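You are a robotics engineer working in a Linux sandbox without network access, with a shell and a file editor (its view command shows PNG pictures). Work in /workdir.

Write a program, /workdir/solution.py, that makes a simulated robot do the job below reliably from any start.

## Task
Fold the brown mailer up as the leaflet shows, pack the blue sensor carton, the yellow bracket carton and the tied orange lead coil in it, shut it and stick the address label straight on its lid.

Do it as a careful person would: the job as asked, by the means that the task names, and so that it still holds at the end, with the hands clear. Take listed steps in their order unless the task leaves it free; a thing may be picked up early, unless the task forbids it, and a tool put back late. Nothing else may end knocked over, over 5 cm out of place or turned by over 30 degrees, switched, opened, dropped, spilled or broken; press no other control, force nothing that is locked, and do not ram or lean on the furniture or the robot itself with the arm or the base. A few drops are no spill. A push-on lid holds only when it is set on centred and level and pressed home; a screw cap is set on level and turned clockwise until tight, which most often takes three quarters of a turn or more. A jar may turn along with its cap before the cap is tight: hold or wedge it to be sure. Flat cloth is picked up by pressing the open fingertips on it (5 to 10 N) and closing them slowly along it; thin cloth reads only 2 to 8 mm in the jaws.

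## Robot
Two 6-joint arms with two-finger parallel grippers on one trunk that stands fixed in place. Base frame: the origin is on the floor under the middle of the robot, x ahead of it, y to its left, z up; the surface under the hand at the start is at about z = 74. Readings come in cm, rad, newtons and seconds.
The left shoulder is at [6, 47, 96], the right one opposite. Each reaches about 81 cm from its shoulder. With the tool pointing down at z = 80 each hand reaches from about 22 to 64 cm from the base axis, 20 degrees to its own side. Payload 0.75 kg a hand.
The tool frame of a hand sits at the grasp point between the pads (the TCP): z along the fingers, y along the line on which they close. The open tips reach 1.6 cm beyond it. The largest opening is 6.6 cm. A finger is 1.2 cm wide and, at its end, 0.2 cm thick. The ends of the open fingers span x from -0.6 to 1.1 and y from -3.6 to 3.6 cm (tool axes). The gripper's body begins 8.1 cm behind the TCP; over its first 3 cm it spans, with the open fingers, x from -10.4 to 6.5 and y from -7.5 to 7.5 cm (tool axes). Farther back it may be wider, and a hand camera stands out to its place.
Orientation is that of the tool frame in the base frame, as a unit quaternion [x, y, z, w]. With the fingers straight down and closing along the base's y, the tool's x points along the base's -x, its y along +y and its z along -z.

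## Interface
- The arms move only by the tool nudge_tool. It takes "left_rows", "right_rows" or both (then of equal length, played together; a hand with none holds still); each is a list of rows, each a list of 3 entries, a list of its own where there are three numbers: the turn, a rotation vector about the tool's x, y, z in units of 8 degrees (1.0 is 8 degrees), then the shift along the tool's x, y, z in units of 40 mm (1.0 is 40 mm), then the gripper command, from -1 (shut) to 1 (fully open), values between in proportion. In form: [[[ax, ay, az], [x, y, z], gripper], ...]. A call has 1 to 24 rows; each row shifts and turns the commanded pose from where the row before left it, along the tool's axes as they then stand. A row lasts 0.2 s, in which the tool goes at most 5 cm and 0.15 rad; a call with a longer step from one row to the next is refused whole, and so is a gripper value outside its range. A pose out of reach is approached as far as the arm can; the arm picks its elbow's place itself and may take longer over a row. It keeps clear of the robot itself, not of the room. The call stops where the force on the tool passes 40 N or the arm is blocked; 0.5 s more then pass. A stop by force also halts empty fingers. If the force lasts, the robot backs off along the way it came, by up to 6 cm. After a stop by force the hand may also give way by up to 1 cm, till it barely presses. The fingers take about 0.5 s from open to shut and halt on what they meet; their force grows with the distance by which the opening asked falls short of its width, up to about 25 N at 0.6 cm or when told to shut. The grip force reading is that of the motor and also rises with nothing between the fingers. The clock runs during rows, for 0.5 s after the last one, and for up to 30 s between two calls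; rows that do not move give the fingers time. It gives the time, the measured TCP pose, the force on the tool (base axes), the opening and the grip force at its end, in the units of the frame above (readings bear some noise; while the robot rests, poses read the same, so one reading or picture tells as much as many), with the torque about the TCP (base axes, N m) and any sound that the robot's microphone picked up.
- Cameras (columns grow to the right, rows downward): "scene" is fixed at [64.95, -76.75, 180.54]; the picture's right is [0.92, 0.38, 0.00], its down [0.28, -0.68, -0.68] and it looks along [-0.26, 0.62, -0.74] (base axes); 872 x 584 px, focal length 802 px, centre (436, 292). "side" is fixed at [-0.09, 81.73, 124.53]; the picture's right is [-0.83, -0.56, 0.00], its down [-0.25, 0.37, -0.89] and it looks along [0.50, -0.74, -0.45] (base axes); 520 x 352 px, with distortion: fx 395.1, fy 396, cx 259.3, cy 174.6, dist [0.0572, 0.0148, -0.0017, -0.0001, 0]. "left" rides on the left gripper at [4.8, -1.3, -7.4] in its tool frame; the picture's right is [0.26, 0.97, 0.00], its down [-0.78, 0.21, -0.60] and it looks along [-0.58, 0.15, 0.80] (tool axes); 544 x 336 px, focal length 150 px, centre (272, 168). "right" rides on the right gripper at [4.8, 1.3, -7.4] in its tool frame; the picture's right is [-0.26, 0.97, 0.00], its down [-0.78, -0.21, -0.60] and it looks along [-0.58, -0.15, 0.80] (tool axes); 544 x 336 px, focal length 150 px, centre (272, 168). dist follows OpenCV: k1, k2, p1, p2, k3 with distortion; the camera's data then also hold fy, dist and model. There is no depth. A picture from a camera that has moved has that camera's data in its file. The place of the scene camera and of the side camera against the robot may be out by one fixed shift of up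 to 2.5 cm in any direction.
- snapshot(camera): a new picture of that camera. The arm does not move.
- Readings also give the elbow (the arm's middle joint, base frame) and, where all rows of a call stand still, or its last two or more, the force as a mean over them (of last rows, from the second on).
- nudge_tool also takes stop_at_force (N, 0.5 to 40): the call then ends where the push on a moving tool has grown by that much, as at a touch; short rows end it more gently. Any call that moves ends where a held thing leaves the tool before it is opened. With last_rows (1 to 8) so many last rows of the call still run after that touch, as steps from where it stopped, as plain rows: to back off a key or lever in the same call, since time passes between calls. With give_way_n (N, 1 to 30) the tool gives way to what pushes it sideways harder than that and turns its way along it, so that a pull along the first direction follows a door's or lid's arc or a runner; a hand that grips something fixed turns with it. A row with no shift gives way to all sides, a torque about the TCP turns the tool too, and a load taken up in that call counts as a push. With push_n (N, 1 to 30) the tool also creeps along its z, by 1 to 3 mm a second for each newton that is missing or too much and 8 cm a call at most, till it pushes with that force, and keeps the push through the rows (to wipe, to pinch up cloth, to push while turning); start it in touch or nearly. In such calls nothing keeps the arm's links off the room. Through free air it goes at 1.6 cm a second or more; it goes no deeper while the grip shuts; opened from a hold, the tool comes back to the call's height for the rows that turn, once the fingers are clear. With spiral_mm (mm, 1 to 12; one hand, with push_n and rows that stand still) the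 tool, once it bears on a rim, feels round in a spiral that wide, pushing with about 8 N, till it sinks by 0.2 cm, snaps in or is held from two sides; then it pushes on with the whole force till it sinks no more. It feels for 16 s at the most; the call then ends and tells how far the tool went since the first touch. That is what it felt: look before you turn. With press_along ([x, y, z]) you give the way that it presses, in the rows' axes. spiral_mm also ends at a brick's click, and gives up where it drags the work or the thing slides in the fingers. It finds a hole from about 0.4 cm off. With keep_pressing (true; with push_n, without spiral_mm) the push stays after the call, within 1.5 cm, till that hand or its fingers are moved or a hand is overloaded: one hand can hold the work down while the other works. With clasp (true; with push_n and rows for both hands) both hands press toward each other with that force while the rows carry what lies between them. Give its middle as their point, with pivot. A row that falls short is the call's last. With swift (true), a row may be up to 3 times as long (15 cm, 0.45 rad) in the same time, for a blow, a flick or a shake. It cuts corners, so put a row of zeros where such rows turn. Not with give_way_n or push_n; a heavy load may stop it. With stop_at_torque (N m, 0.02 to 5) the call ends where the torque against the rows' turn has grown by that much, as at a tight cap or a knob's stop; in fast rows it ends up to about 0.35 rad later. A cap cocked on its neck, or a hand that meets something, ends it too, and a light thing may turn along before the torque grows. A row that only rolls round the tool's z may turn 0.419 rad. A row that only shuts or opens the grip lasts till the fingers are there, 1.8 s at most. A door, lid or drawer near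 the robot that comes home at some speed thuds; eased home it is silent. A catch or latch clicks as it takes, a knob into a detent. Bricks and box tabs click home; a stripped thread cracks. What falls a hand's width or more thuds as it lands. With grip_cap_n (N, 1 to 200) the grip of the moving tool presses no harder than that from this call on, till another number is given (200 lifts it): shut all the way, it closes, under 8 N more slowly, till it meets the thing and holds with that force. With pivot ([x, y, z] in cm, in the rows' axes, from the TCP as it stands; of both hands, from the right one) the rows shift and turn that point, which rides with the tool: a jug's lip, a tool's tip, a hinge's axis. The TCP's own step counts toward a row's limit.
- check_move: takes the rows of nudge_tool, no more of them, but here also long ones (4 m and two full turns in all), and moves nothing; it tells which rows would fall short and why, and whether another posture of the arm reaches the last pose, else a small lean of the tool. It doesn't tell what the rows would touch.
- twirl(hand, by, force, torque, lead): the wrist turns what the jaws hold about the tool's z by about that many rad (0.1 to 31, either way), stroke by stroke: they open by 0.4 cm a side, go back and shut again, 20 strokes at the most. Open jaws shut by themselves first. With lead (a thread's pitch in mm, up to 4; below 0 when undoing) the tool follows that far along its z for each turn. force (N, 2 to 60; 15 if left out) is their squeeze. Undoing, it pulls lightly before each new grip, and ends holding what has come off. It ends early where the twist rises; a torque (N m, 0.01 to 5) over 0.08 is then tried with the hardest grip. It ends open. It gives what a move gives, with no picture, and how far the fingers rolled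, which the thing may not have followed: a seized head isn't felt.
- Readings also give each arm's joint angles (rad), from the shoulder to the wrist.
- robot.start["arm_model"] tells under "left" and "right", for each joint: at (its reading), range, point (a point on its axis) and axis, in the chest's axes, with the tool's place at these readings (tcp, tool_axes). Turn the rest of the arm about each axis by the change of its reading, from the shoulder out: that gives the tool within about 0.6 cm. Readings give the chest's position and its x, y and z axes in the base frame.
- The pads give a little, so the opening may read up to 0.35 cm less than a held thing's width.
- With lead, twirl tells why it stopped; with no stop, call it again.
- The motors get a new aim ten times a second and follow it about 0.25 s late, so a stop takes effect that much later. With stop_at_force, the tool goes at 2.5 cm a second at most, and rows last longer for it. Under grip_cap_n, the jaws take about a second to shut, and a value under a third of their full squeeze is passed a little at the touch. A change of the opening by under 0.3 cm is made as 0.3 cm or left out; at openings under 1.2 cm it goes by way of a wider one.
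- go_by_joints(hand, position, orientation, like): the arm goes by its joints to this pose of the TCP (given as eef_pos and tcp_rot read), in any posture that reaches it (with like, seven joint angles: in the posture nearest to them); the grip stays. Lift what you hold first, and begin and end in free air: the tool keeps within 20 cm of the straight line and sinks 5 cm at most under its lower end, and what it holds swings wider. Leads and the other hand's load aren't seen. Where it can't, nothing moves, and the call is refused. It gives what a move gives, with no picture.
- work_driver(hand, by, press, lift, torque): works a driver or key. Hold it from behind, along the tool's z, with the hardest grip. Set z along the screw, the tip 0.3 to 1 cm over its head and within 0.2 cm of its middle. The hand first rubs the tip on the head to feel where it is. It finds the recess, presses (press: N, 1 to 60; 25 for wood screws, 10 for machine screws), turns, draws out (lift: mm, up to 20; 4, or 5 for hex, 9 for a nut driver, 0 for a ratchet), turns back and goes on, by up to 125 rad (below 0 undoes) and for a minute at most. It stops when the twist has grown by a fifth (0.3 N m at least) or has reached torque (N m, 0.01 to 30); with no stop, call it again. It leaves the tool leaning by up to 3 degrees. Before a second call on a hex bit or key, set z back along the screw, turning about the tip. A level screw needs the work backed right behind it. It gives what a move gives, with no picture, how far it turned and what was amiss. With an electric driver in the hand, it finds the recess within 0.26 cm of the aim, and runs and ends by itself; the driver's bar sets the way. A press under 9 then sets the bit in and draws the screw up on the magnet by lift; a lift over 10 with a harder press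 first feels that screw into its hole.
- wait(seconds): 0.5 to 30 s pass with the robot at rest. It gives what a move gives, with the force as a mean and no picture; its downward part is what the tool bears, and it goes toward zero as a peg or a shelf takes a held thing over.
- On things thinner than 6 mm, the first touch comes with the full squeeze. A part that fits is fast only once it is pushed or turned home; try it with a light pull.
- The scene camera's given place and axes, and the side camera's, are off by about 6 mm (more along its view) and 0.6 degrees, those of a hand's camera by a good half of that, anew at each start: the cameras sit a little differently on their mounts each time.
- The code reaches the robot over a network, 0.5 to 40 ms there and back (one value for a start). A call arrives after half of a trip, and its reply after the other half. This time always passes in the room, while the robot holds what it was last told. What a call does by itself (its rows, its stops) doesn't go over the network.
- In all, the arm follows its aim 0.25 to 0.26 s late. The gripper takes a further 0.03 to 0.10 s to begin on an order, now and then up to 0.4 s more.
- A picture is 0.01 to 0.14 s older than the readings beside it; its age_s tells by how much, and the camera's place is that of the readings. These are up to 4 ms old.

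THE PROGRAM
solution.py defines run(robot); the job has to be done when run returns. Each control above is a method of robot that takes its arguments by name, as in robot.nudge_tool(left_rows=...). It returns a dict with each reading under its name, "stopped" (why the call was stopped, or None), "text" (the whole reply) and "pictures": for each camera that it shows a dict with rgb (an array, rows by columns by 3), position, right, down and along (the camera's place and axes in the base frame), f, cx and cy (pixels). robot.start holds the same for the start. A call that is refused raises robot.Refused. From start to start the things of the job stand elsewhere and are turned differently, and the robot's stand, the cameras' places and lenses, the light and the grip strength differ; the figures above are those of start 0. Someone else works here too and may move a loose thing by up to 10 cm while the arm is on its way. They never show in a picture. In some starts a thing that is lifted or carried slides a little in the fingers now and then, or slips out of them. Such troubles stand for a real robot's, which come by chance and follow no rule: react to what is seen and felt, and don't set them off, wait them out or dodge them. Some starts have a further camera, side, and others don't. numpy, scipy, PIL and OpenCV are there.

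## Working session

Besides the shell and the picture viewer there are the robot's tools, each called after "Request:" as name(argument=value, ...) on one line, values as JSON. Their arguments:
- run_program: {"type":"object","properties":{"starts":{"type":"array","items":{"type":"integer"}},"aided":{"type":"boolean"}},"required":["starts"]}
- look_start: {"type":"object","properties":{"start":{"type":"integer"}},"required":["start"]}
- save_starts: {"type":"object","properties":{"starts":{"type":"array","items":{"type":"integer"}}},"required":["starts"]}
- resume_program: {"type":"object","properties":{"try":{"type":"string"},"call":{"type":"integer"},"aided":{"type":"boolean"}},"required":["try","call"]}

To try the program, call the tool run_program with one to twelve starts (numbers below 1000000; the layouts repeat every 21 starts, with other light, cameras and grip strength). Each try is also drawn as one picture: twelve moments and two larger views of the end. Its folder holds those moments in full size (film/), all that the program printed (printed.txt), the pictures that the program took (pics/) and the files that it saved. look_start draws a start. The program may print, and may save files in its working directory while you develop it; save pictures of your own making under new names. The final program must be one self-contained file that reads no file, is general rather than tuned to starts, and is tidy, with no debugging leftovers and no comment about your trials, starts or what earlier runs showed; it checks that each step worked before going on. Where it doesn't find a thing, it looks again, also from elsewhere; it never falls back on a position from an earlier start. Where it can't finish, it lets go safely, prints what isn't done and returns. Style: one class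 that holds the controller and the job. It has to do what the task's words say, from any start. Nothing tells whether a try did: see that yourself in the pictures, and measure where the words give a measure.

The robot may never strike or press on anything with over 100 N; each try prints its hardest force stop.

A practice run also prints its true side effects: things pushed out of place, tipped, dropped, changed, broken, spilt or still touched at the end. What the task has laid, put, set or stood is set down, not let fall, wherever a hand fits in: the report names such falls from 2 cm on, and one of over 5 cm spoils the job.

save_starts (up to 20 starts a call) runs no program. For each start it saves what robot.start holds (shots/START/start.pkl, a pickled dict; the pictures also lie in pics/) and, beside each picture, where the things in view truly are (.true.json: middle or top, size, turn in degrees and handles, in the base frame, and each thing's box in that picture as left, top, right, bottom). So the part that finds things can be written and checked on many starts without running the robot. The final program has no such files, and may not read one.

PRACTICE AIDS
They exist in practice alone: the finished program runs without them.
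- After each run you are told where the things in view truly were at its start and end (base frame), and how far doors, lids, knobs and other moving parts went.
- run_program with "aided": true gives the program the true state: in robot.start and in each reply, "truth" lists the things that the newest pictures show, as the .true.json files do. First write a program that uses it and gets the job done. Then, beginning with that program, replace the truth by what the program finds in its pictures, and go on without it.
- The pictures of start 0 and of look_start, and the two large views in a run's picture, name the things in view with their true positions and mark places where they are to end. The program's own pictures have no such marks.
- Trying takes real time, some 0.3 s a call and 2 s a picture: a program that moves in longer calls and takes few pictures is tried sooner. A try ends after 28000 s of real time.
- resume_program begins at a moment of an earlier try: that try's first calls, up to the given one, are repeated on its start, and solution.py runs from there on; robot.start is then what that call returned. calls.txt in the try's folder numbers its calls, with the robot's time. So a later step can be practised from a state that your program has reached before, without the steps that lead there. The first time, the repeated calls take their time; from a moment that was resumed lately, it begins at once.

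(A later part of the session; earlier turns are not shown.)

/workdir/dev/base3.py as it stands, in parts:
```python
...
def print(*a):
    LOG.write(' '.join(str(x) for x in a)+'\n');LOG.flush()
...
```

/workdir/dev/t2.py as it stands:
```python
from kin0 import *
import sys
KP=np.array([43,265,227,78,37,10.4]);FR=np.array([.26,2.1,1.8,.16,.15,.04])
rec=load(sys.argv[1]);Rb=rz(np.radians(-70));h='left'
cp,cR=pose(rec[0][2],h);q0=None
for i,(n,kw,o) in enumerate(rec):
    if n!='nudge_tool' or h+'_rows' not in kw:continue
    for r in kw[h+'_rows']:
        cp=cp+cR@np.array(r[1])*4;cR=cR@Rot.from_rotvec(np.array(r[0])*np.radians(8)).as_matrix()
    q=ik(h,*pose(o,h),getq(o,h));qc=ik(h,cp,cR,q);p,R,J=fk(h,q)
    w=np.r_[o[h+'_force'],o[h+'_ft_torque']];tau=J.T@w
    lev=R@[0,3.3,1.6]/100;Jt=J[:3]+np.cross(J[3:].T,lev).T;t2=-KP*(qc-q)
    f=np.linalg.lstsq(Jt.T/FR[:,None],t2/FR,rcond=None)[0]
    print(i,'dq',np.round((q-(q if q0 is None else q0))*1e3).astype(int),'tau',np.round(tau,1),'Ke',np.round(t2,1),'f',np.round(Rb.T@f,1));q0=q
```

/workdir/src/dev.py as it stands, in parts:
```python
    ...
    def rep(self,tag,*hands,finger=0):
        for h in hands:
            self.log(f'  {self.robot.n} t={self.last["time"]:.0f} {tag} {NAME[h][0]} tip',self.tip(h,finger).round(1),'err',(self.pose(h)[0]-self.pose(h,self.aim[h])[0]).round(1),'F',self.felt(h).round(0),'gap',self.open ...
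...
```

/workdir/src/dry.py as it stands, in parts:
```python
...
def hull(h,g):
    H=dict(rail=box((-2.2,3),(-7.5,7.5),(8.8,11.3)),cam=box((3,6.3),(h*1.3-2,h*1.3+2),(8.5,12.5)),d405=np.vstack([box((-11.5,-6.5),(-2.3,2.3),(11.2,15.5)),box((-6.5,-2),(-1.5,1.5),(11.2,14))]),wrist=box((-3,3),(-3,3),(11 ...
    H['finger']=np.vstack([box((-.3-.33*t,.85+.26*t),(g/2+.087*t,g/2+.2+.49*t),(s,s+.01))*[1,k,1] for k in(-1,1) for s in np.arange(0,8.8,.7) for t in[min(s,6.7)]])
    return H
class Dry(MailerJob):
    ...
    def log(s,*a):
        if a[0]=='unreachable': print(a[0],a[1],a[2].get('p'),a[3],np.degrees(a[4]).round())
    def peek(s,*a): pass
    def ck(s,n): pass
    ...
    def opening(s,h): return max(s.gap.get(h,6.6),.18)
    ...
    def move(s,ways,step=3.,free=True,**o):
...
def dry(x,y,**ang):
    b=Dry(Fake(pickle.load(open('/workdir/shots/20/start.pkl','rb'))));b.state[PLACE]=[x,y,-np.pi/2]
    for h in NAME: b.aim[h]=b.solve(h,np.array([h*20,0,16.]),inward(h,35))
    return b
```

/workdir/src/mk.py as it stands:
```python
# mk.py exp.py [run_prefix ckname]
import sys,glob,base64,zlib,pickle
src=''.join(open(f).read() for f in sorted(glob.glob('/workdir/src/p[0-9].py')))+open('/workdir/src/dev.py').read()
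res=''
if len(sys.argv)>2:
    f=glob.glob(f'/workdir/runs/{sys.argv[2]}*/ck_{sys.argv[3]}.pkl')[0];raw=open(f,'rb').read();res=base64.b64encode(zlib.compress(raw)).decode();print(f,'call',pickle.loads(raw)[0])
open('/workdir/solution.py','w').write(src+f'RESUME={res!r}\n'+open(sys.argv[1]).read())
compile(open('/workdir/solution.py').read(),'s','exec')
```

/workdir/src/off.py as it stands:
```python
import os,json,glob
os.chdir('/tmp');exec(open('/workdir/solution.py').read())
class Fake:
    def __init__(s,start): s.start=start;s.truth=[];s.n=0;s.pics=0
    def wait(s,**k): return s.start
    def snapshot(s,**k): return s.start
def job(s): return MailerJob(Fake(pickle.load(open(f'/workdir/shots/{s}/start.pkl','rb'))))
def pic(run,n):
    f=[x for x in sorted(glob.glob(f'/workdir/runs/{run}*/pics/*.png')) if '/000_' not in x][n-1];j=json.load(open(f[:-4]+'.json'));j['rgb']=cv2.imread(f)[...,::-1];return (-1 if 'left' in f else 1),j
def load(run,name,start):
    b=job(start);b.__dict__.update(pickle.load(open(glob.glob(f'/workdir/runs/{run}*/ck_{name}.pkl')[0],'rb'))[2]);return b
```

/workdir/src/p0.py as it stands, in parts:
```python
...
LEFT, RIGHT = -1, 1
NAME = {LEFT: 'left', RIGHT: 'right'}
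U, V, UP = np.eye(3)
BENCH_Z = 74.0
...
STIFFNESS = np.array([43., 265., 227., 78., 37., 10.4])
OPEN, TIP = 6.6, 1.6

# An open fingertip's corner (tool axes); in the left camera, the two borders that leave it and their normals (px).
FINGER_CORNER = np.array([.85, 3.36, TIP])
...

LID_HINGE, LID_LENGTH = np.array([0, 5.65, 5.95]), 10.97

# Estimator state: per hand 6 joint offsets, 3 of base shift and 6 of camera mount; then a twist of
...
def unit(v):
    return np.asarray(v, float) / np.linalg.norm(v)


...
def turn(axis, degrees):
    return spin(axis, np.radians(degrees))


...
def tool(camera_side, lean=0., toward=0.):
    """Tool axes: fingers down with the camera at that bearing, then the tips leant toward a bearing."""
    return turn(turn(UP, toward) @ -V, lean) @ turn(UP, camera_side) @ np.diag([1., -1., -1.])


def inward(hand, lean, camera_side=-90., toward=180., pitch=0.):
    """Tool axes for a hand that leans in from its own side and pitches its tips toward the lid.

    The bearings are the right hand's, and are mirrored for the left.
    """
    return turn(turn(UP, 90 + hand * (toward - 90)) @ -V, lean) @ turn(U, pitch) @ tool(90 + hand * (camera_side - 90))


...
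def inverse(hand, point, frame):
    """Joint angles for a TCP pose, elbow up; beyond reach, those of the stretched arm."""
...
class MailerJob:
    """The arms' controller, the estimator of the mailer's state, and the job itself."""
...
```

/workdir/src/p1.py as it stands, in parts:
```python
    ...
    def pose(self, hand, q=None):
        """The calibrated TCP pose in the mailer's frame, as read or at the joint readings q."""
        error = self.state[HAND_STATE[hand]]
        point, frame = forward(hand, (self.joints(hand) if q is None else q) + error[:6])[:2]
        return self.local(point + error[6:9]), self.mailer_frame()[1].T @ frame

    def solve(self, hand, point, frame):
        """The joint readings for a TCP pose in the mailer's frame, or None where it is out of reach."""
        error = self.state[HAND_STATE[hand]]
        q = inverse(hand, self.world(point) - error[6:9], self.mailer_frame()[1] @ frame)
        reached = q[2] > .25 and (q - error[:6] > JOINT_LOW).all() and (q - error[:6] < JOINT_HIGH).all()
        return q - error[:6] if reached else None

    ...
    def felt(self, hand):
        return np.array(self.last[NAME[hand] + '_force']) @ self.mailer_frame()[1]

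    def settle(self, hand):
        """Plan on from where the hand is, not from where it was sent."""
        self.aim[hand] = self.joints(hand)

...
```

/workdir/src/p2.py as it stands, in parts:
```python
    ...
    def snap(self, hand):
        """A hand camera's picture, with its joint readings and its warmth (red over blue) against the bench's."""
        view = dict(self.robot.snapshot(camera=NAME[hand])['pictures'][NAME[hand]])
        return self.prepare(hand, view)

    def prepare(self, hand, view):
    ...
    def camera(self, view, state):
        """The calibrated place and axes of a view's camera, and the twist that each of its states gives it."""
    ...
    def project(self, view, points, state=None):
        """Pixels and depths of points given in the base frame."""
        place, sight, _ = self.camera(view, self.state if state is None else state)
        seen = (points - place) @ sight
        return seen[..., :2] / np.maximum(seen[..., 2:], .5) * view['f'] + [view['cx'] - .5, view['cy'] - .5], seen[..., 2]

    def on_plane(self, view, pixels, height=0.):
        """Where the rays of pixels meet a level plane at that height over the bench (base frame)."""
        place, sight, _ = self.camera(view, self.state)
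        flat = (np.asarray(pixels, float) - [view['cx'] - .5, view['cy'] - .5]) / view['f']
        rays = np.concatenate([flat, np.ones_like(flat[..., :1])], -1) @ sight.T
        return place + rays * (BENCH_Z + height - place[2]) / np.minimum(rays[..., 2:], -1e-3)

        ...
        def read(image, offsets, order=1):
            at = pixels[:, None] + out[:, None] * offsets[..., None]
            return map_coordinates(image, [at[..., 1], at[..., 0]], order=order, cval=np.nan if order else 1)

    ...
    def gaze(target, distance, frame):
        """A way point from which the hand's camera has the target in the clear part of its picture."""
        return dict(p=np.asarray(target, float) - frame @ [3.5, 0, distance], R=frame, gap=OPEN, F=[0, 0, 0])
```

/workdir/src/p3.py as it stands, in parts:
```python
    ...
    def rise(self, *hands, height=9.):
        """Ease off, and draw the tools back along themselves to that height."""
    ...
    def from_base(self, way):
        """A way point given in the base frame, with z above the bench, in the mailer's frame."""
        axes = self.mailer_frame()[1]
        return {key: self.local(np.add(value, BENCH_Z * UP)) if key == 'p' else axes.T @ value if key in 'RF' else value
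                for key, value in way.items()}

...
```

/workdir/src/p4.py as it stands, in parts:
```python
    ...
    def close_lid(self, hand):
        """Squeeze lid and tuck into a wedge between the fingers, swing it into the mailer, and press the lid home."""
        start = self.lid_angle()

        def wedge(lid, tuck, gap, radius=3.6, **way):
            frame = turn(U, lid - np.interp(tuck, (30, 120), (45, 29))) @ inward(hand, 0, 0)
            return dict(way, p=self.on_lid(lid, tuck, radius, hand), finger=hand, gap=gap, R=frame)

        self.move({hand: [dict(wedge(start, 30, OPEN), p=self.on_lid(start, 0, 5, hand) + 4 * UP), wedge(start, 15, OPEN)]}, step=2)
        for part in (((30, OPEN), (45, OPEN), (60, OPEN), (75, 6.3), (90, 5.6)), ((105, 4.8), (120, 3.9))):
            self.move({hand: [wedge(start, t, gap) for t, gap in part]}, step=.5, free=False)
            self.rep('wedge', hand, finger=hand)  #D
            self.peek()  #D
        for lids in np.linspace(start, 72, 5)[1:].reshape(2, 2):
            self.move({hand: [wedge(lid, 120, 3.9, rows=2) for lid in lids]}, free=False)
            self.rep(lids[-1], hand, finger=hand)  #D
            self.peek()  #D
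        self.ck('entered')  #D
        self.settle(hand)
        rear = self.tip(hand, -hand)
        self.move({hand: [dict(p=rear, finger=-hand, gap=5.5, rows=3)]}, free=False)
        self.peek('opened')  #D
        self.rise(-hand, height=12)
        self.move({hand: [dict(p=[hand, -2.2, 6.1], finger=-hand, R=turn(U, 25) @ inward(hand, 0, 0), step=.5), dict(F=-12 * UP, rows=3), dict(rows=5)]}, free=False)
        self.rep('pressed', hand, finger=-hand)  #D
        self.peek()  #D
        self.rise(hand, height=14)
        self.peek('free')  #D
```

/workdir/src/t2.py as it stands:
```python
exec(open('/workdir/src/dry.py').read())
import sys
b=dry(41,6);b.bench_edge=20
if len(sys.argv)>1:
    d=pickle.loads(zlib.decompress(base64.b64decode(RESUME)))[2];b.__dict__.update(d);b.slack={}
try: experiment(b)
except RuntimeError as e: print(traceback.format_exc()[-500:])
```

View /workdir/v/s.png

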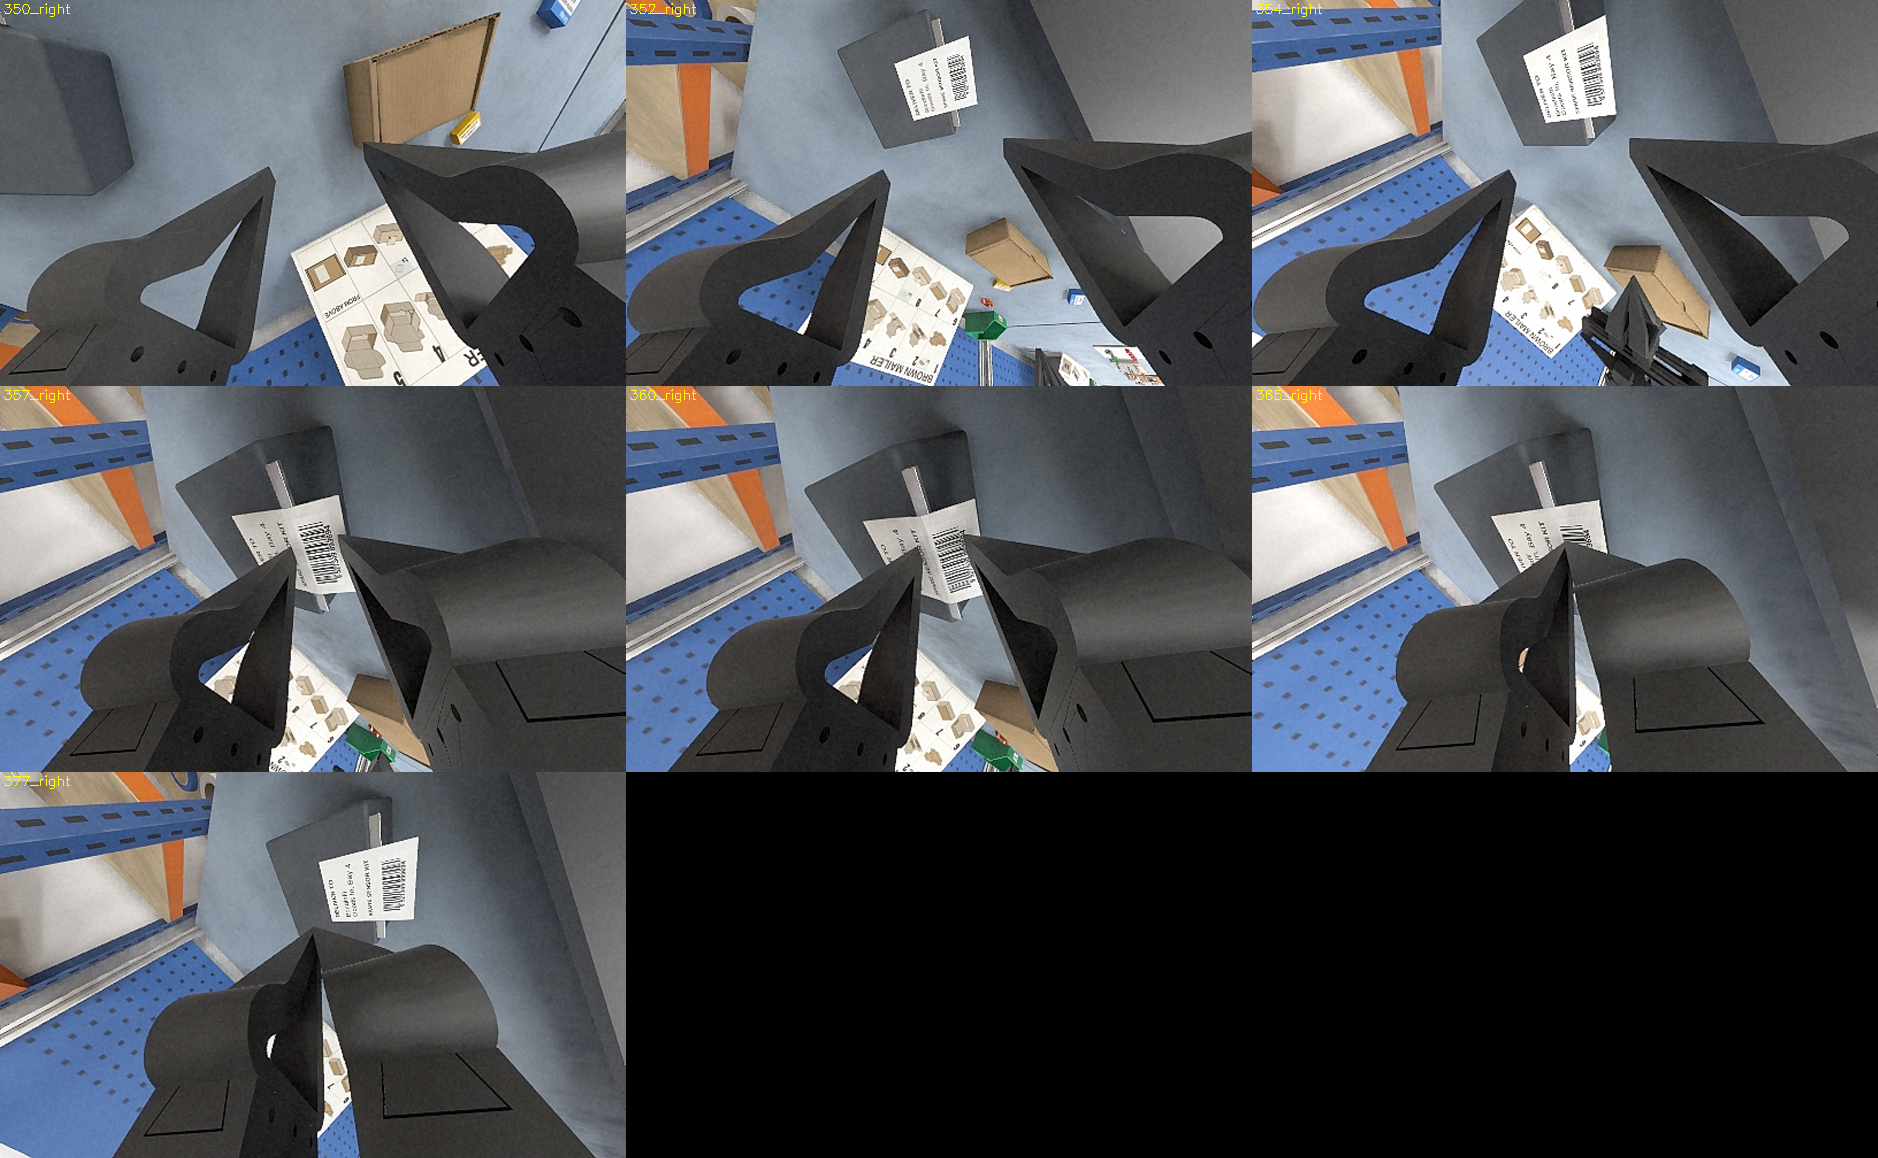

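```bash
cd /workdir/src; cat > t8.py <<'EOF'
exec(open('/workdir/src/dry.py').read())
b=dry(40,5)
names={}
for f in glob.glob('/workdir/shots/*/pics/*.true.json'):
    d=json.load(open(f));d=d if isinstance(d,list) else d['things']
    for t in d: names.setdefault(t['name'],{})[int(f.split('/')[3])]=t
L=[(s,t['centre'][:2],t['yaw']+90) for s,t in sorted(names['address label'].items())]
HU={g:np.vstack(list(hull(RIGHT,g).values())) for g in(0,5)}
def test(c,be,lean,psi,z=81.5,pts=((-5.3,-1.6,5),(-2.8,0,0))):
    R=tool(be-90,lean,be)@turn(V,psi);Q=[];cl=9;tb=9
    for y,dz,g in pts:
        p=np.r_[c,z+dz]+y*turn(UP,be)@U-R@[0,g/2,TIP]
        Q.append(np.degrees(inverse(RIGHT,p,R)));H=HU[g]@R.T+p;cl=min(cl,np.maximum(H[:,0]-17.3,H[:,2]-83.3).min());tb=min(tb,H[:,2].min()-74)
    Q=np.array(Q)
    return Q,cl,tb
print(tool(-90,50,0)@turn(V,20))
for s,c,be in L+[('box',[40,1],0),('box',[40,-3],0)]:
    row=[]
    for psi in(-30,-15,0,15,30,45):
        ok=''
        for lean in(55,48,41,34,27):
            Q,cl,tb=test(c,be,lean,psi) if s!='box' else test(c,be,lean,psi,80.3,((-2.8,0,0),(-2.8,5,0)))
            g=cl>.8 and tb>1 and abs(Q[:,3]).max()<140 and Q[:,4].min()>22 and Q[:,4].max()<115 and Q[:,2].max()<168 and Q[:,2].min()>30 and abs(Q[:,5]).max()<165
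            ok+='#' if g else '.'
        row.append(ok)
    print(s,c,be,*row,sep='\t')
EOF
python3 t8.py
```

```text
[[-0.26 -0.64  0.72]
 [-0.94 -0.   -0.34]
 [ 0.22 -0.77 -0.6 ]]
0	[43.2, -31.8]	-9.0	.....	.....	#####	#####	#####	#####
1	[41.4, -35.2]	14.0	####.	..#..	.....	#####	#####	#####
2	[30.8, -34.5]	-12.0	.....	.....	...##	....#	....#	....#
3	[34.9, -35.6]	17.0	####.	..#..	.....	..###	..###	..###
4	[31.3, -39.9]	19.0	...#.	...#.	.....	....#	.....	.....
5	[47.0, -37.1]	6.0	###..	.....	.....	#####	#####	#####
6	[48.7, -37.6]	16.0	###..	###.#	.....	.#...	#####	#####
7	[51.3, -37.9]	33.0	##...	###..	##...	.....	..###	#####
8	[46.5, -34.1]	-1.0	..#..	.....	##...	#####	#####	#####
9	[42.0, -32.5]	-1.0	..##.	.....	###..	#####	#####	#####
10	[50.1, -38.3]	22.0	###..	###.#	.....	.....	#####	#####
11	[42.8, -32.4]	-35.0	####.	#####	#####	#####	#####	#####
12	[50.2, -33.3]	5.0	###.#	.....	.....	#####	#####	#####
13	[40.5, -38.4]	30.0	###..	####.	.##..	.....	.####	#####
14	[42.0, -38.3]	4.0	####.	.....	.....	#####	#####	#####
15	[33.6, -33.0]	-7.0	....#	.....	...##	..###	..###	.####
16	[38.4, -39.5]	-14.0	...#.	.....	####.	#####	#####	#####
17	[49.5, -32.8]	0.0	.##.#	.....	##...	#####	#####	#####
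18	[36.6, -39.4]	33.0	####.	####.	###..	.....	.####	#####
19	[42.8, -34.0]	-12.0	.....	.....	#####	#####	#####	#####
20	[27.2, -33.1]	-28.0	.....	.....	.....	.....	....#	....#
box	[40, 1]	0	##...	#####	#####	#####	.....	.....
box	[40, -3]	0	##...	#####	#####	#####	#####	.....
```

```bash
cd /workdir/src; cat > t9.py <<'EOF'
exec(open('/workdir/src/off.py').read())
b=load('063','sight',20);ims=[]
for n in(352,360,377,355):
    f=glob.glob(f'/workdir/runs/063*/pics/{n}_*.png')[0]
    j=json.load(open(f[:-4]+'.json'));j['rgb']=cv2.imread(f)[...,::-1];v=b.prepare(1 if 'right' in f else -1,j)
    im=(255*(cv2.resize(cv2.imread(f),None,fx=1.75,fy=1.75,interpolation=cv2.INTER_CUBIC)/255.)**.55).astype('u1')
    for x,z,col in((17,83,(0,0,255)),(17,80,(0,255,255)),(17,74,(0,255,0))):
        P,d=b.project(v,np.array([[x,y,z] for y in np.arange(-70,20,2.)]))
        for p in P[d>2]: cv2.circle(im,tuple(int(a) for a in np.clip((p+.5)*1.75,-99,3000)),2,col,-1)
    ims.append(im)
cv2.imwrite('/workdir/v/s.png',np.vstack([np.hstack(ims[:2]),np.hstack(ims[2:])]))
EOF
python3 t9.py
```

```text
(no output)
```

View /workdir/v/s.png

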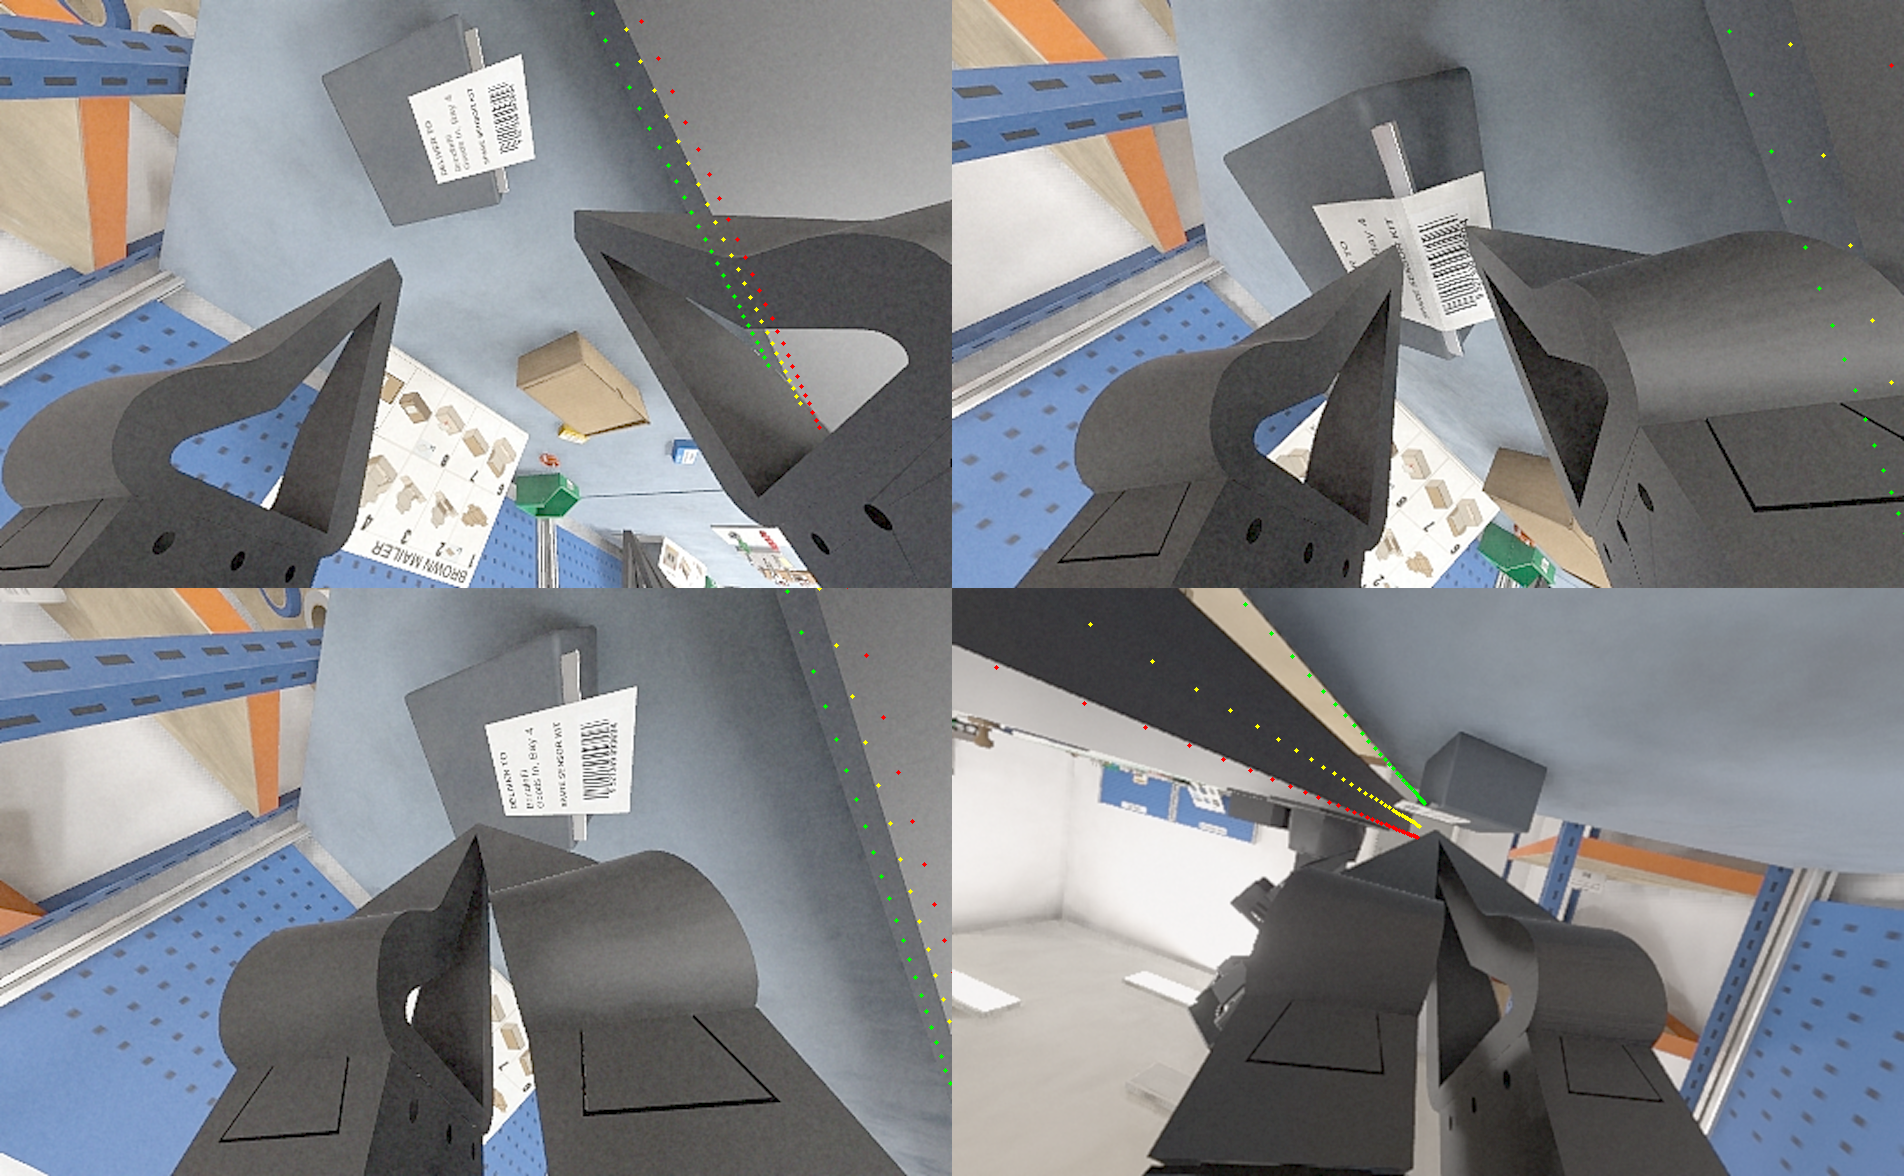

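```bash
cd /workdir/src; cat > t9.py <<'EOF'
exec(open('/workdir/src/off.py').read())
b=load('063','sight',20);A=[];B=[];Vs={}
for n,px in((352,[(616,0),(714,214)]),(360,[(810,0),(906,255)]),(377,[(820,0),(951,440)]),(355,[(0,56),(200,145)])):
    f=glob.glob(f'/workdir/runs/063*/pics/{n}_*.png')[0]
    j=json.load(open(f[:-4]+'.json'));j['rgb']=cv2.imread(f)[...,::-1];v=Vs[n]=b.prepare(1 if 'right' in f else -1,j)
    place,sight,_=b.camera(v,b.state)
    for p in px:
        r=sight@np.r_[(np.array(p)/1.75-[v['cx'],v['cy']])/v['f'],1];nrm=unit([r[2],-r[0]]);A.append(nrm);B.append(nrm@place[[0,2]])
x=np.linalg.lstsq(np.array(A),np.array(B),rcond=None)[0];print(x,np.array(A)@x-B)
v=Vs[377];P=b.on_plane(v,np.array([(486,137),(638,99),(631,225),(504,228),(579,63),(563,68),(586,251),(573,251)])/1.75-.5,7.5)[:,:2]
c=P[:4].mean(0);d=unit(P[0]+P[3]-P[1]-P[2]);print(c,np.degrees(np.arctan2(d[1],d[0])),(P-c)@np.array([d,[-d[1],d[0]]]).T)
EOF
python3 t9.py
```

```text
[17.48 83.03] [ 0.09  0.11  0.03 -0.07 -0.08 -0.06  0.13 -0.14]
[ 27.05 -32.35] -27.516969249871426 [[ 3.96 -3.08]
 [-4.1  -3.03]
 [-4.12  3.03]
 [ 4.26  3.08]
 [-1.69 -4.98]
 [-0.98 -5.01]
 [-1.59  4.86]
 [-0.73  4.9 ]]
```

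```bash
cd /workdir/src; python3 - <<'EOF'
s=open('p4.py').read()
i=s.index("        self.ck('entered')")
s=s[:i]+'''        self.ck('entered')  #D
        self.settle(hand)
        self.move({hand: [dict(gap=OPEN, rows=3), dict(p=self.tip(hand) - 6 * self.pose(hand)[1][:, 2])]}, free=False)
        self.peek('opened')  #D
        self.rise(*NAME, height=13)

    def press_lid(self, hand):
        """Press the front of the lid down with closed fingertips. True if it went home."""
        self.move({hand: [dict(p=[0, -2.8, 13], R=inward(hand, 30, 0), gap=0), dict(p=[0, -2.9, 10])]})
        self.move({hand: [dict(p=[0, -3.4, 6.2], step=.5), dict(F=-9 * UP, rows=3), dict(rows=3)]}, free=False)
        self.rep('pressed', hand)  #D
        home = self.tip(hand)[2] < 6.8
        self.rise(hand, height=11)
        return home
'''
open('p4.py','w').write(s)
s=open('p0.py').read()
s=s.replace('''LID_HINGE, LID_LENGTH = np.array([0, 5.65, 5.95]), 10.97
''','''LID_HINGE, LID_LENGTH, LID_TOP = np.array([0, 5.65, 5.95]), 10.97, 6.1

# The label: its size, its height on the feeder, its middle on the lid, and how far from its middle it is pinched.
LABEL_SIZE, LABEL_HEIGHT, LABEL_PLACE, LABEL_GRIP = (8., 6.), 7.5, np.array([2.3, .15, LID_TOP]), 2.7
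''')
s=s.replace('''OPEN, TIP = 6.6, 1.6
''','''OPEN, TIP = 6.6, 1.6
BASE_FRONT, BASE_TOP = 17.5, 83.
''')
open('p0.py','w').write(s)
EOF
cat > p6.py <<'EOF'

    # ------------------------------------------------------------------ label

    def patches(self, view, mask, height):
        """The mask's patches as rectangles on a level plane: (middle, (length, width), bearing of the length)."""
        found = []
        for outline in cv2.findContours(mask.astype('u1'), cv2.RETR_EXTERNAL, cv2.CHAIN_APPROX_NONE)[0]:
            if len(outline) > 12:
                outline = outline[:, 0] + .5 * np.sign(outline[:, 0] - outline[:, 0].mean(0))
                middle, size, bearing = cv2.minAreaRect(self.on_plane(view, outline, height)[:, :2].astype('f4'))
                found.append((np.array([*middle, height]), sorted(size)[::-1], (bearing + 90 * (size[0] < size[1]) + 90) % 180 - 90))
        return found

    def see_label(self, view, near, within):
        """The label's middle (base frame, z above the bench) and its bearing, if it lies within that far of a place."""
        pixel, depth = self.project(view, near + BENCH_Z * UP)
        white = (view['light'] > 0) & (np.abs(view['warm']) < .13)
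        disc = cv2.getStructuringElement(cv2.MORPH_ELLIPSE, (int(view['f'] / max(depth, 10)) * 2 + 1,) * 2)
        solid = np.zeros(white.shape, 'u1')
        cv2.drawContours(solid, cv2.findContours(white.astype('u1'), cv2.RETR_EXTERNAL, cv2.CHAIN_APPROX_NONE)[0], -1, 1, -1)
        eye = self.camera(view, self.state)[0] - BENCH_Z * UP
        for middle, size, bearing in self.patches(view, cv2.morphologyEx(solid, cv2.MORPH_OPEN, disc), near[2]):
            if np.linalg.norm(middle - near) < within and np.abs(np.divide(size, LABEL_SIZE) - 1).max() < .15:
                self.log('  label', middle, np.round(size, 2), round(bearing, 1))  #D
                return eye + (middle - eye) * (sum(LABEL_SIZE) / sum(size)), bearing
        return None

    def label_attitude(self, middle, bearing):
        """The lean, and the swing about the closing line, in which the hand best gets at the label's free end."""
        def room(lean, swing):
            frame = tool(bearing - 90, lean, bearing) @ turn(V, swing)
            tip = middle + (BENCH_Z - 1) * UP - 4.4 * turn(UP, bearing) @ U
            body = tip + np.array([(x, y, -z) for x in (-2.6, 2.6) for y, z in ((3.5, 6.7), (5, 8.8), (5, 11.3), (0.5, 22))]) @ frame.T
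            q = inverse(RIGHT, tip - frame @ [0, 2.5, TIP], frame)
            return min(np.maximum(body[:, 0] - BASE_FRONT, body[:, 2] - BASE_TOP).min() / 8, 2.95 - q[2], 2.4 - abs(q[3]), q[4] - .35)

        return max(((lean, swing) for lean in range(25, 56, 3) for swing in (-22, -15, 0, 15)),
                   key=lambda pair: min(room(*pair), .08) + pair[0] / 600 - abs(pair[1]) / 2000)

    def take_label(self, middle, bearing):
        """Scoop the label's free end up, pinch it and peel it off its feeder. The tool's swing about its closing line."""
        lean, swing = self.label_attitude(middle, bearing)

        def at(along, up, **way):
            return self.from_base(dict(way, p=middle + turn(UP, bearing) @ [along, 0, up], finger=1,
                                       R=tool(bearing - 90, lean, bearing) @ turn(V, swing)))

        frame = tool(bearing - 90, lean, bearing) @ turn(V, swing)
        self.move({RIGHT: [self.from_base(self.gaze(middle - 3 * turn(UP, bearing) @ U, 6, frame)), dict(rows=2)]}, step=2)
        middle, bearing = self.see_label(self.snap(RIGHT), middle, 3) or (middle, bearing)
        back, low = .5 + np.tan(np.radians(lean)) / 2, 1.3 / np.tan(np.radians(lean))
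        self.move({RIGHT: [at(-4 - back, 2, gap=5), at(-4 - back, -.3, step=.6), at(-4.2, -low / 2 - .5, step=.4)]})
        self.lab('before')  #D
        self.move({RIGHT: [at(-3.3, -low / 2 - .7, step=.3)]}, free=False)
        self.lab('under')  #D
        self.move({RIGHT: [at(-2.9, -.3, step=.3), at(-2.5, .2, step=.3)]}, free=False)
        self.lab('lifted')  #D
        self.move({RIGHT: [dict(gap=0, finger=1, rows=7), dict(rows=3)]}, free=False)
        self.lab('pinched')  #D
        for along, up in ((-2.2, 1.2), (-1.2, 3), (.2, 5.5), (.2, 9)):
            self.move({RIGHT: at(along, up, step=.35)}, free=False)
            self.lab('peel')  #D
        return swing
EOF
cat > x15.py <<'EOF'
def lab(b,tag='',cams=('left','right')):
    for c in cams: b.robot.snapshot(camera=c)
    t=[t for t in b.robot.truth if t['name']=='address label']
    b.log(b.robot.n,'pic',b.robot.pics,tag,[[v for k,v in x.items() if k not in('name','box','size')] for x in t],'F',b.felt(RIGHT).round(),'gap',b.opening(RIGHT),'err',(b.pose(RIGHT)[0]-b.pose(RIGHT,b.aim[RIGHT])[0]).round(1))
MailerJob.lab=lab
def experiment(b):
    h=RIGHT;c=np.array([27.2,-33.1,7.5]);be=-28
    b.move({h:b.from_base(b.gaze(c,14,tool(be-90,10,be))),LEFT:dict(p=[-5,0,20],R=inward(LEFT,30))})
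    c,be=b.see_label(b.snap(h),c,10) or (c,be);b.log(c,be,b.label_attitude(c,be))
    b.move({LEFT:b.from_base(dict(p=[31,-14,12],R=tool(-108+180,58,-108),gap=OPEN))})
    b.take_label(c,be);b.ck('label')
EOF
python3 mk.py x15.py 062 closed; python3 t2.py r; cat > t9.py <<'EOF'
exec(open('/workdir/src/off.py').read())
b=load('063','sight',20);b.log=print
for n in(352,354,377):
    f=glob.glob(f'/workdir/runs/063*/pics/{n}_*.png')[0]
    j=json.load(open(f[:-4]+'.json'));j['rgb']=cv2.imread(f)[...,::-1];v=b.prepare(1 if 'right' in f else -1,j)
    print(b.see_label(v,np.array([27.2,-33.1,7.5]),5))
names={}
for f in glob.glob('/workdir/shots/*/pics/*.true.json'):
    d=json.load(open(f));d=d if isinstance(d,list) else d['things']
    for t in d: names.setdefault(t['name'],{})[int(f.split('/')[3])]=t
print([(s,b.label_attitude(np.r_[t['centre'][:2],7.5],t['yaw']+90)) for s,t in sorted(names['address label'].items())])
EOF
python3 t9.py
```

```text
/workdir/runs/062_start20/ck_closed.pkl call 294
  label [ 27.24 -32.63   7.5 ] [8.3  6.29] -28.2
(array([ 27.04, -32.6 ,   8.4 ]), -28.180217742919922)
  label [ 26.77 -32.21   7.5 ] [8.27 6.22] -29.1
(array([ 26.44, -32.1 ,   7.97]), -29.088733673095703)
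  label [ 27.11 -32.31   7.5 ] [8.29 6.39] -27.5
(array([ 26.75, -32.4 ,   8.24]), -27.501075744628906)
[(0, (55, 0)), (1, (55, 15)), (2, (40, 0)), (3, (52, 15)), (4, (43, -22)), (5, (55, 15)), (6, (55, -15)), (7, (55, 0)), (8, (52, 0)), (9, (55, 0)), (10, (55, -15)), (11, (55, 0)), (12, (55, 15)), (13, (55, -15)), (14, (55, 15)), (15, (49, 0)), (16, (55, 0)), (17, (52, 0)), (18, (52, 0)), (19, (55, 0)), (20, (37, 0))]Traceback (most recent call last):
  File "/workdir/src/t2.py", line 6, in <module>
    try: experiment(b)
         ~~~~~~~~~~^^^
  File "<string>", line 1073, in experiment
  File "<string>", line 13, in log
ValueError: The truth value of an array with more than one element is ambiguous. Use a.any() or a.all()
```

```bash
cd /workdir/src; python3 - <<'EOF'
s=open('p6.py').read()
s=s.replace('''        eye = self.camera(view, self.state)[0] - BENCH_Z * UP
        for middle''','''        for middle''')
s=s.replace('''                self.log('  label', middle, np.round(size, 2), round(bearing, 1))  #D
                return eye + (middle - eye) * (sum(LABEL_SIZE) / sum(size)), bearing
        return None
''','''                return self.fit_label(view, middle, bearing)
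        return None

    def fit_label(self, view, middle, bearing):
        """Refine the label's place by its four edges; its known size tells how far off it is."""
        eye, offsets = self.camera(view, self.state)[0] - BENCH_Z * UP, np.arange(-.6, .61, .03)
        normals = np.repeat([U, -U, V, -V], 12, 0)
        points = (normals + np.cross(UP, normals) * np.tile(np.linspace(-.8, .8, 12), 4)[:, None]) * [*LABEL_SIZE, 0] / 2
        gradient = np.c_[normals[:, :2], np.cross(points, normals)[:, 2], (points * normals).sum(1)]
        for _ in range(2):
            axes = turn(UP, bearing)
            at = self.project(view, middle + BENCH_Z * UP + (points[:, None] + normals[:, None] * offsets[:, None]) @ axes.T)[0]
            profile = map_coordinates(view['rgb'][..., 2].astype('f4'), [at[..., 1], at[..., 0]], order=1)
            miss, change = offsets[4:-4][(profile[:, :-8] - profile[:, 8:]).argmax(1)], np.zeros(4)
            for scale in (1, .3, .1, .05, .05):
                weight = 1 / (1 + np.square((miss - gradient @ change) / scale))
                change = np.linalg.solve(gradient.T * weight @ gradient, gradient.T * weight @ miss)
            middle = eye + (middle + axes[:, :2] @ change[:2] - eye) / (1 + change[3])
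            bearing += np.degrees(change[2])
        self.log('  label', middle, round(bearing, 1), np.median(np.abs(miss - gradient @ change)).round(2))  #D
        return middle, bearing
''')
s=s.replace("                outline = outline[:, 0] + .5 * np.sign(outline[:, 0] - outline[:, 0].mean(0))\n","").replace("self.on_plane(view, outline, height)","self.on_plane(view, outline[:, 0], height)")
open('p6.py','w').write(s)
s=open('dry.py').read().replace("if a[0]=='unreachable'","if str(a[0])=='unreachable'").replace('17.3','17.6');open('dry.py','w').write(s)
EOF
python3 mk.py x15.py 062 closed; python3 t2.py r;python3 t9.py | head -6
```

```text
/workdir/runs/062_start20/ck_closed.pkl call 294
take_label:1003<experiment:1091 {'r finger plate': -0.4, 'r finger block': -2.4}
take_label:1005<experiment:1091 {'r rail plate': 0.5, 'r finger plate': -0.5, 'r finger block': -2.6}
take_label:1007<experiment:1091 {'r finger plate': -0.1, 'r finger block': -2.3}
take_label:1009<experiment:1091 {'r finger block': -0.7}
take_label:1012<experiment:1091 {'r finger block': -0.4}
  label [ 27.21 -32.62   7.62] -28.0 0.02
(array([ 27.21, -32.62,   7.62]), np.float64(-27.994246925208046))
  label [ 26.82 -32.24   7.42] -27.6 0.03
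(array([ 26.82, -32.24,   7.42]), np.float64(-27.605159950188856))
  label [ 26.97 -32.38   7.68] -27.7 0.03
(array([ 26.97, -32.38,   7.68]), np.float64(-27.692914463602733))
```

```bash
cd /workdir/src; sed -i 's/((3.5, 6.7), (5, 8.8), (5, 11.3), (0.5, 22))/((4, 6.7), (5.5, 8.8), (5.5, 11.3), (.5, 22))/; s/min(room(\*pair), .08) + pair\[0\] \/ 600 - abs(pair\[1\]) \/ 2000/min(room(*pair), .08) * 600 + pair[0] - abs(pair[1]) \/ 4/' p6.py; python3 mk.py x15.py 062 closed; python3 t2.py r;python3 t9.py | tail -1
```

```text
/workdir/runs/062_start20/ck_closed.pkl call 294
take_label:1003<experiment:1091 {'r finger plate': -0.3, 'r finger block': -2.5}
take_label:1005<experiment:1091 {'r finger plate': -0.3, 'r finger block': -2.7}
take_label:1007<experiment:1091 {'r finger plate': 0.0, 'r finger block': -2.4}
take_label:1009<experiment:1091 {'r finger block': -0.7}
take_label:1012<experiment:1091 {'r finger block': -0.4}
[(0, (55, 0)), (1, (55, 15)), (2, (40, 0)), (3, (52, 15)), (4, (40, -22)), (5, (55, 15)), (6, (55, -15)), (7, (55, 0)), (8, (52, 0)), (9, (55, 0)), (10, (55, -15)), (11, (55, 0)), (12, (55, 15)), (13, (55, -15)), (14, (55, 15)), (15, (49, 0)), (16, (55, 0)), (17, (52, 0)), (18, (52, 0)), (19, (55, 0)), (20, (34, 0))]
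```

Request:
resume_program(try="062_start20", call=294, aided=true)

```text
start 20: the program ran to its end; ended at 553 s after 29 calls; force stops 0; side effects: pk label is still touched; picture: runs/064_start20/film.png
truly, at the start (base frame, cm): brown mailer middle [31.3, 0.2, 74.1], turned -87.0 degrees; blue sensor carton middle [35.0, 38.4, 74.9], turned -115.0 degrees; brown mailer inside top [31.7, 0.3, 74.3], turned -87.0 degrees; yellow bracket carton middle [44.7, 23.5, 74.9], turned 130.0 degrees; tied orange lead coil middle [64.7, 34.0, 74.8], turned -112.0 degrees; address label middle [27.2, -33.1, 81.5], turned -118.0 degrees; brown mailer back wall middle [39.8, 0.7, 74.1], turned to -0.0 degrees (shut 90.0, open 0.0); brown mailer right back ear middle [40.3, -10.8, 74.1], turned to 0.0 degrees (shut 90.0, open 0.0); brown mailer right outer wall middle [32.0, -12.0, 74.1], turned to -0.0 degrees (shut 90.0, open 0.0); brown mailer right wall top middle [32.2, -15.2, 74.1], turned to 0.0 degrees (shut 90.0, open 0.0); brown mailer front wall middle [22.8, -0.2, 74.1], turned to 0.0 degrees (shut 90.0, open 0.0); brown mailer right front ear middle [23.5, -11.7, 74.1], turned to -0.0 degrees (shut 90.0, open 0.0); brown mailer lid middle [48.2, 1.2, 74.1], turned to -0.0 degrees (shut 90.0, open 0.0); brown mailer right inner wall middle [32.3, -18.4, 74.1], turned to 0.0 degrees (shut 90.0, open 0.0); brown mailer right lid wing middle [48.9, -9.1, 74.1], turned to 0.0 degrees (shut 90.0, open 0.0); brown mailer left back ear middle [39.0, 12.2, 74.1], turned to 0.0 degrees (shut 90.0, open 0.0)
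truly, at the end (base frame, cm): blue sensor carton middle [35.0, 38.4, 74.9], turned -115.0 degrees; yellow bracket carton middle [51.5, 23.1, 74.9], turned 125.0 degrees; tied orange lead coil middle [64.7, 34.0, 74.8], turned -112.0 degrees; address label middle [28.1, -33.2, 88.5], turned -117.0 degrees; brown mailer right wall top middle [40.6, -3.2, 79.9], turned to 93.2 degrees (shut 90.0, open 0.0); label feeder middle [31.0, -35.1, 77.7], turned -118.0 degrees; brown mailer right outer wall middle [40.6, -3.5, 77.1], turned to 89.5 degrees (shut 90.0, open 0.0); brown mailer right inner wall middle [40.6, -2.8, 77.1], turned to 86.1 degrees (shut 90.0, open 0.0); brown mailer front wall middle [34.4, 5.5, 77.0], turned to 89.2 degrees (shut 90.0, open 0.0); brown mailer lid middle [40.2, 5.9, 79.7], turned to 91.4 degrees (shut 90.0, open 0.0); brown mailer back wall middle [45.7, 6.2, 77.1], turned to 91.0 degrees (shut 90.0, open 0.0); brown mailer left wall top middle [39.6, 14.9, 80.0], turned to 79.3 degrees (shut 90.0, open 0.0); brown mailer left outer wall middle [39.6, 15.2, 77.1], turned to 89.6 degrees (shut 90.0, open 0.0); leaflet middle [73.0, 0.9, 87.3], turned -86.0 degrees
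truly, parts that move: brown mailer back wall turns from 90 (shut) to 0 (open) degrees: -0 at the start, -0 to 91 on the way, 91 at the end; brown mailer right back ear turns from 90 (shut) to 0 (open) degrees: 0 at the start, 0 to 0 on the way, 0 at the end; brown mailer right outer wall turns from 90 (shut) to 0 (open) degrees: -0 at the start, -0 to 89.5 on the way, 89.5 at the end; brown mailer right wall top turns from 90 (shut) to 0 (open) degrees: 0 at the start, 0 to 93.2 on the way, 93.2 at the end; brown mailer front wall turns from 90 (shut) to 0 (open) degrees: 0 at the start, 0 to 89.2 on the way, 89.2 at the end; brown mailer right front ear turns from 90 (shut) to 0 (open) degrees: -0 at the start, -0 to -0 on the way, -0 at the end; brown mailer lid turns from 90 (shut) to 0 (open) degrees: -0 at the start, -0 to 91.4 on the way, 91.4 at the end; brown mailer right inner wall turns from 90 (shut) to 0 (open) degrees: 0 at the start, 0 to 86.1 on the way, 86.1 at the end
```

```bash
cd /workdir; ./L 200 | tail -40; python3 sheet.py last left 4 2.5 170,60,350,200 -8; cp v/s.png v/a.png;  python3 sheet.py last right 4 2 160,60,385,235 -8; python3 -c "
import cv2,numpy as np
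cv2.imwrite('/workdir/v/s.png',np.vstack([cv2.imread('/workdir/v/a.png')[::-1],cv2.imread('/workdir/v/s.png')]))"
```

```text
/workdir/runs/064_start20
  label [ 27.24 -32.63   7.66] -27.9 0.03
[ 27.24 -32.63   7.66] -27.919866522913175 (34, 0)
  label [ 26.73 -32.26   7.41] -27.8 0.03
!!!  [('right hand out of reach, approached as far as the arm can', "row 8 (row 8: the arm would meet the robot's body; short by 0.4 cm and 0.0 rad)")]
302 pic 95 before [[[27.2, -33.1, 81.5], -118.0, 0, [81.5, 81.6]]] F [-1.  0.  2.] gap 5.04 err [0. 0. 0.]
!!!  [('right hand out of reach, approached as far as the arm can', "row 6 (row 6: the arm would meet the robot's body; short by 0.3 cm and 0.0 rad)")]
305 pic 97 under [[[27.2, -33.1, 81.5], -118.0, 0, [81.5, 81.6]]] F [0. 0. 2.] gap 5.04 err [0. 0. 0.]
308 pic 99 lifted [[[27.2, -33.1, 82.1], -118.0, 0, [81.5, 82.6]]] F [-0. -6. -1.] gap 5.1 err [ 0.1 -0.3 -0.3]
311 pic 101 pinched [[[27.5, -33.2, 82.6], -118.0, 0, [81.5, 83.7]]] F [ 3.  2. 14.] gap 0.03 err [0.8 0.5 0. ]
314 pic 103 peel [[[27.4, -32.7, 83.0], -118.0, 14, [81.5, 84.4]]] F [ 2. -1. -2.] gap 0.03 err [ 0.2  0.2 -0.3]
317 pic 105 peel [[[27.9, -33.0, 83.9], -117.0, 35, [81.5, 86.3]]] F [-0. -0. -3.] gap 0.03 err [ 0.2  0.1 -0.1]
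320 pic 107 peel [[[28.1, -33.1, 85.2], -117.0, 59, [81.8, 88.7]]] F [-0. -1. -2.] gap 0.03 err [ 0.2  0.  -0.2]
323 pic 109 peel [[[28.1, -33.2, 88.5], -117.0, 59, [85.1, 91.9]]] F [ 0. -0. -4.] gap 0.03 err [ 0.3  0.  -0.3]
== ck label 323 t=553
end t=553 calls 323
/workdir/runs/064_start20 8
/workdir/runs/064_start20 8
```

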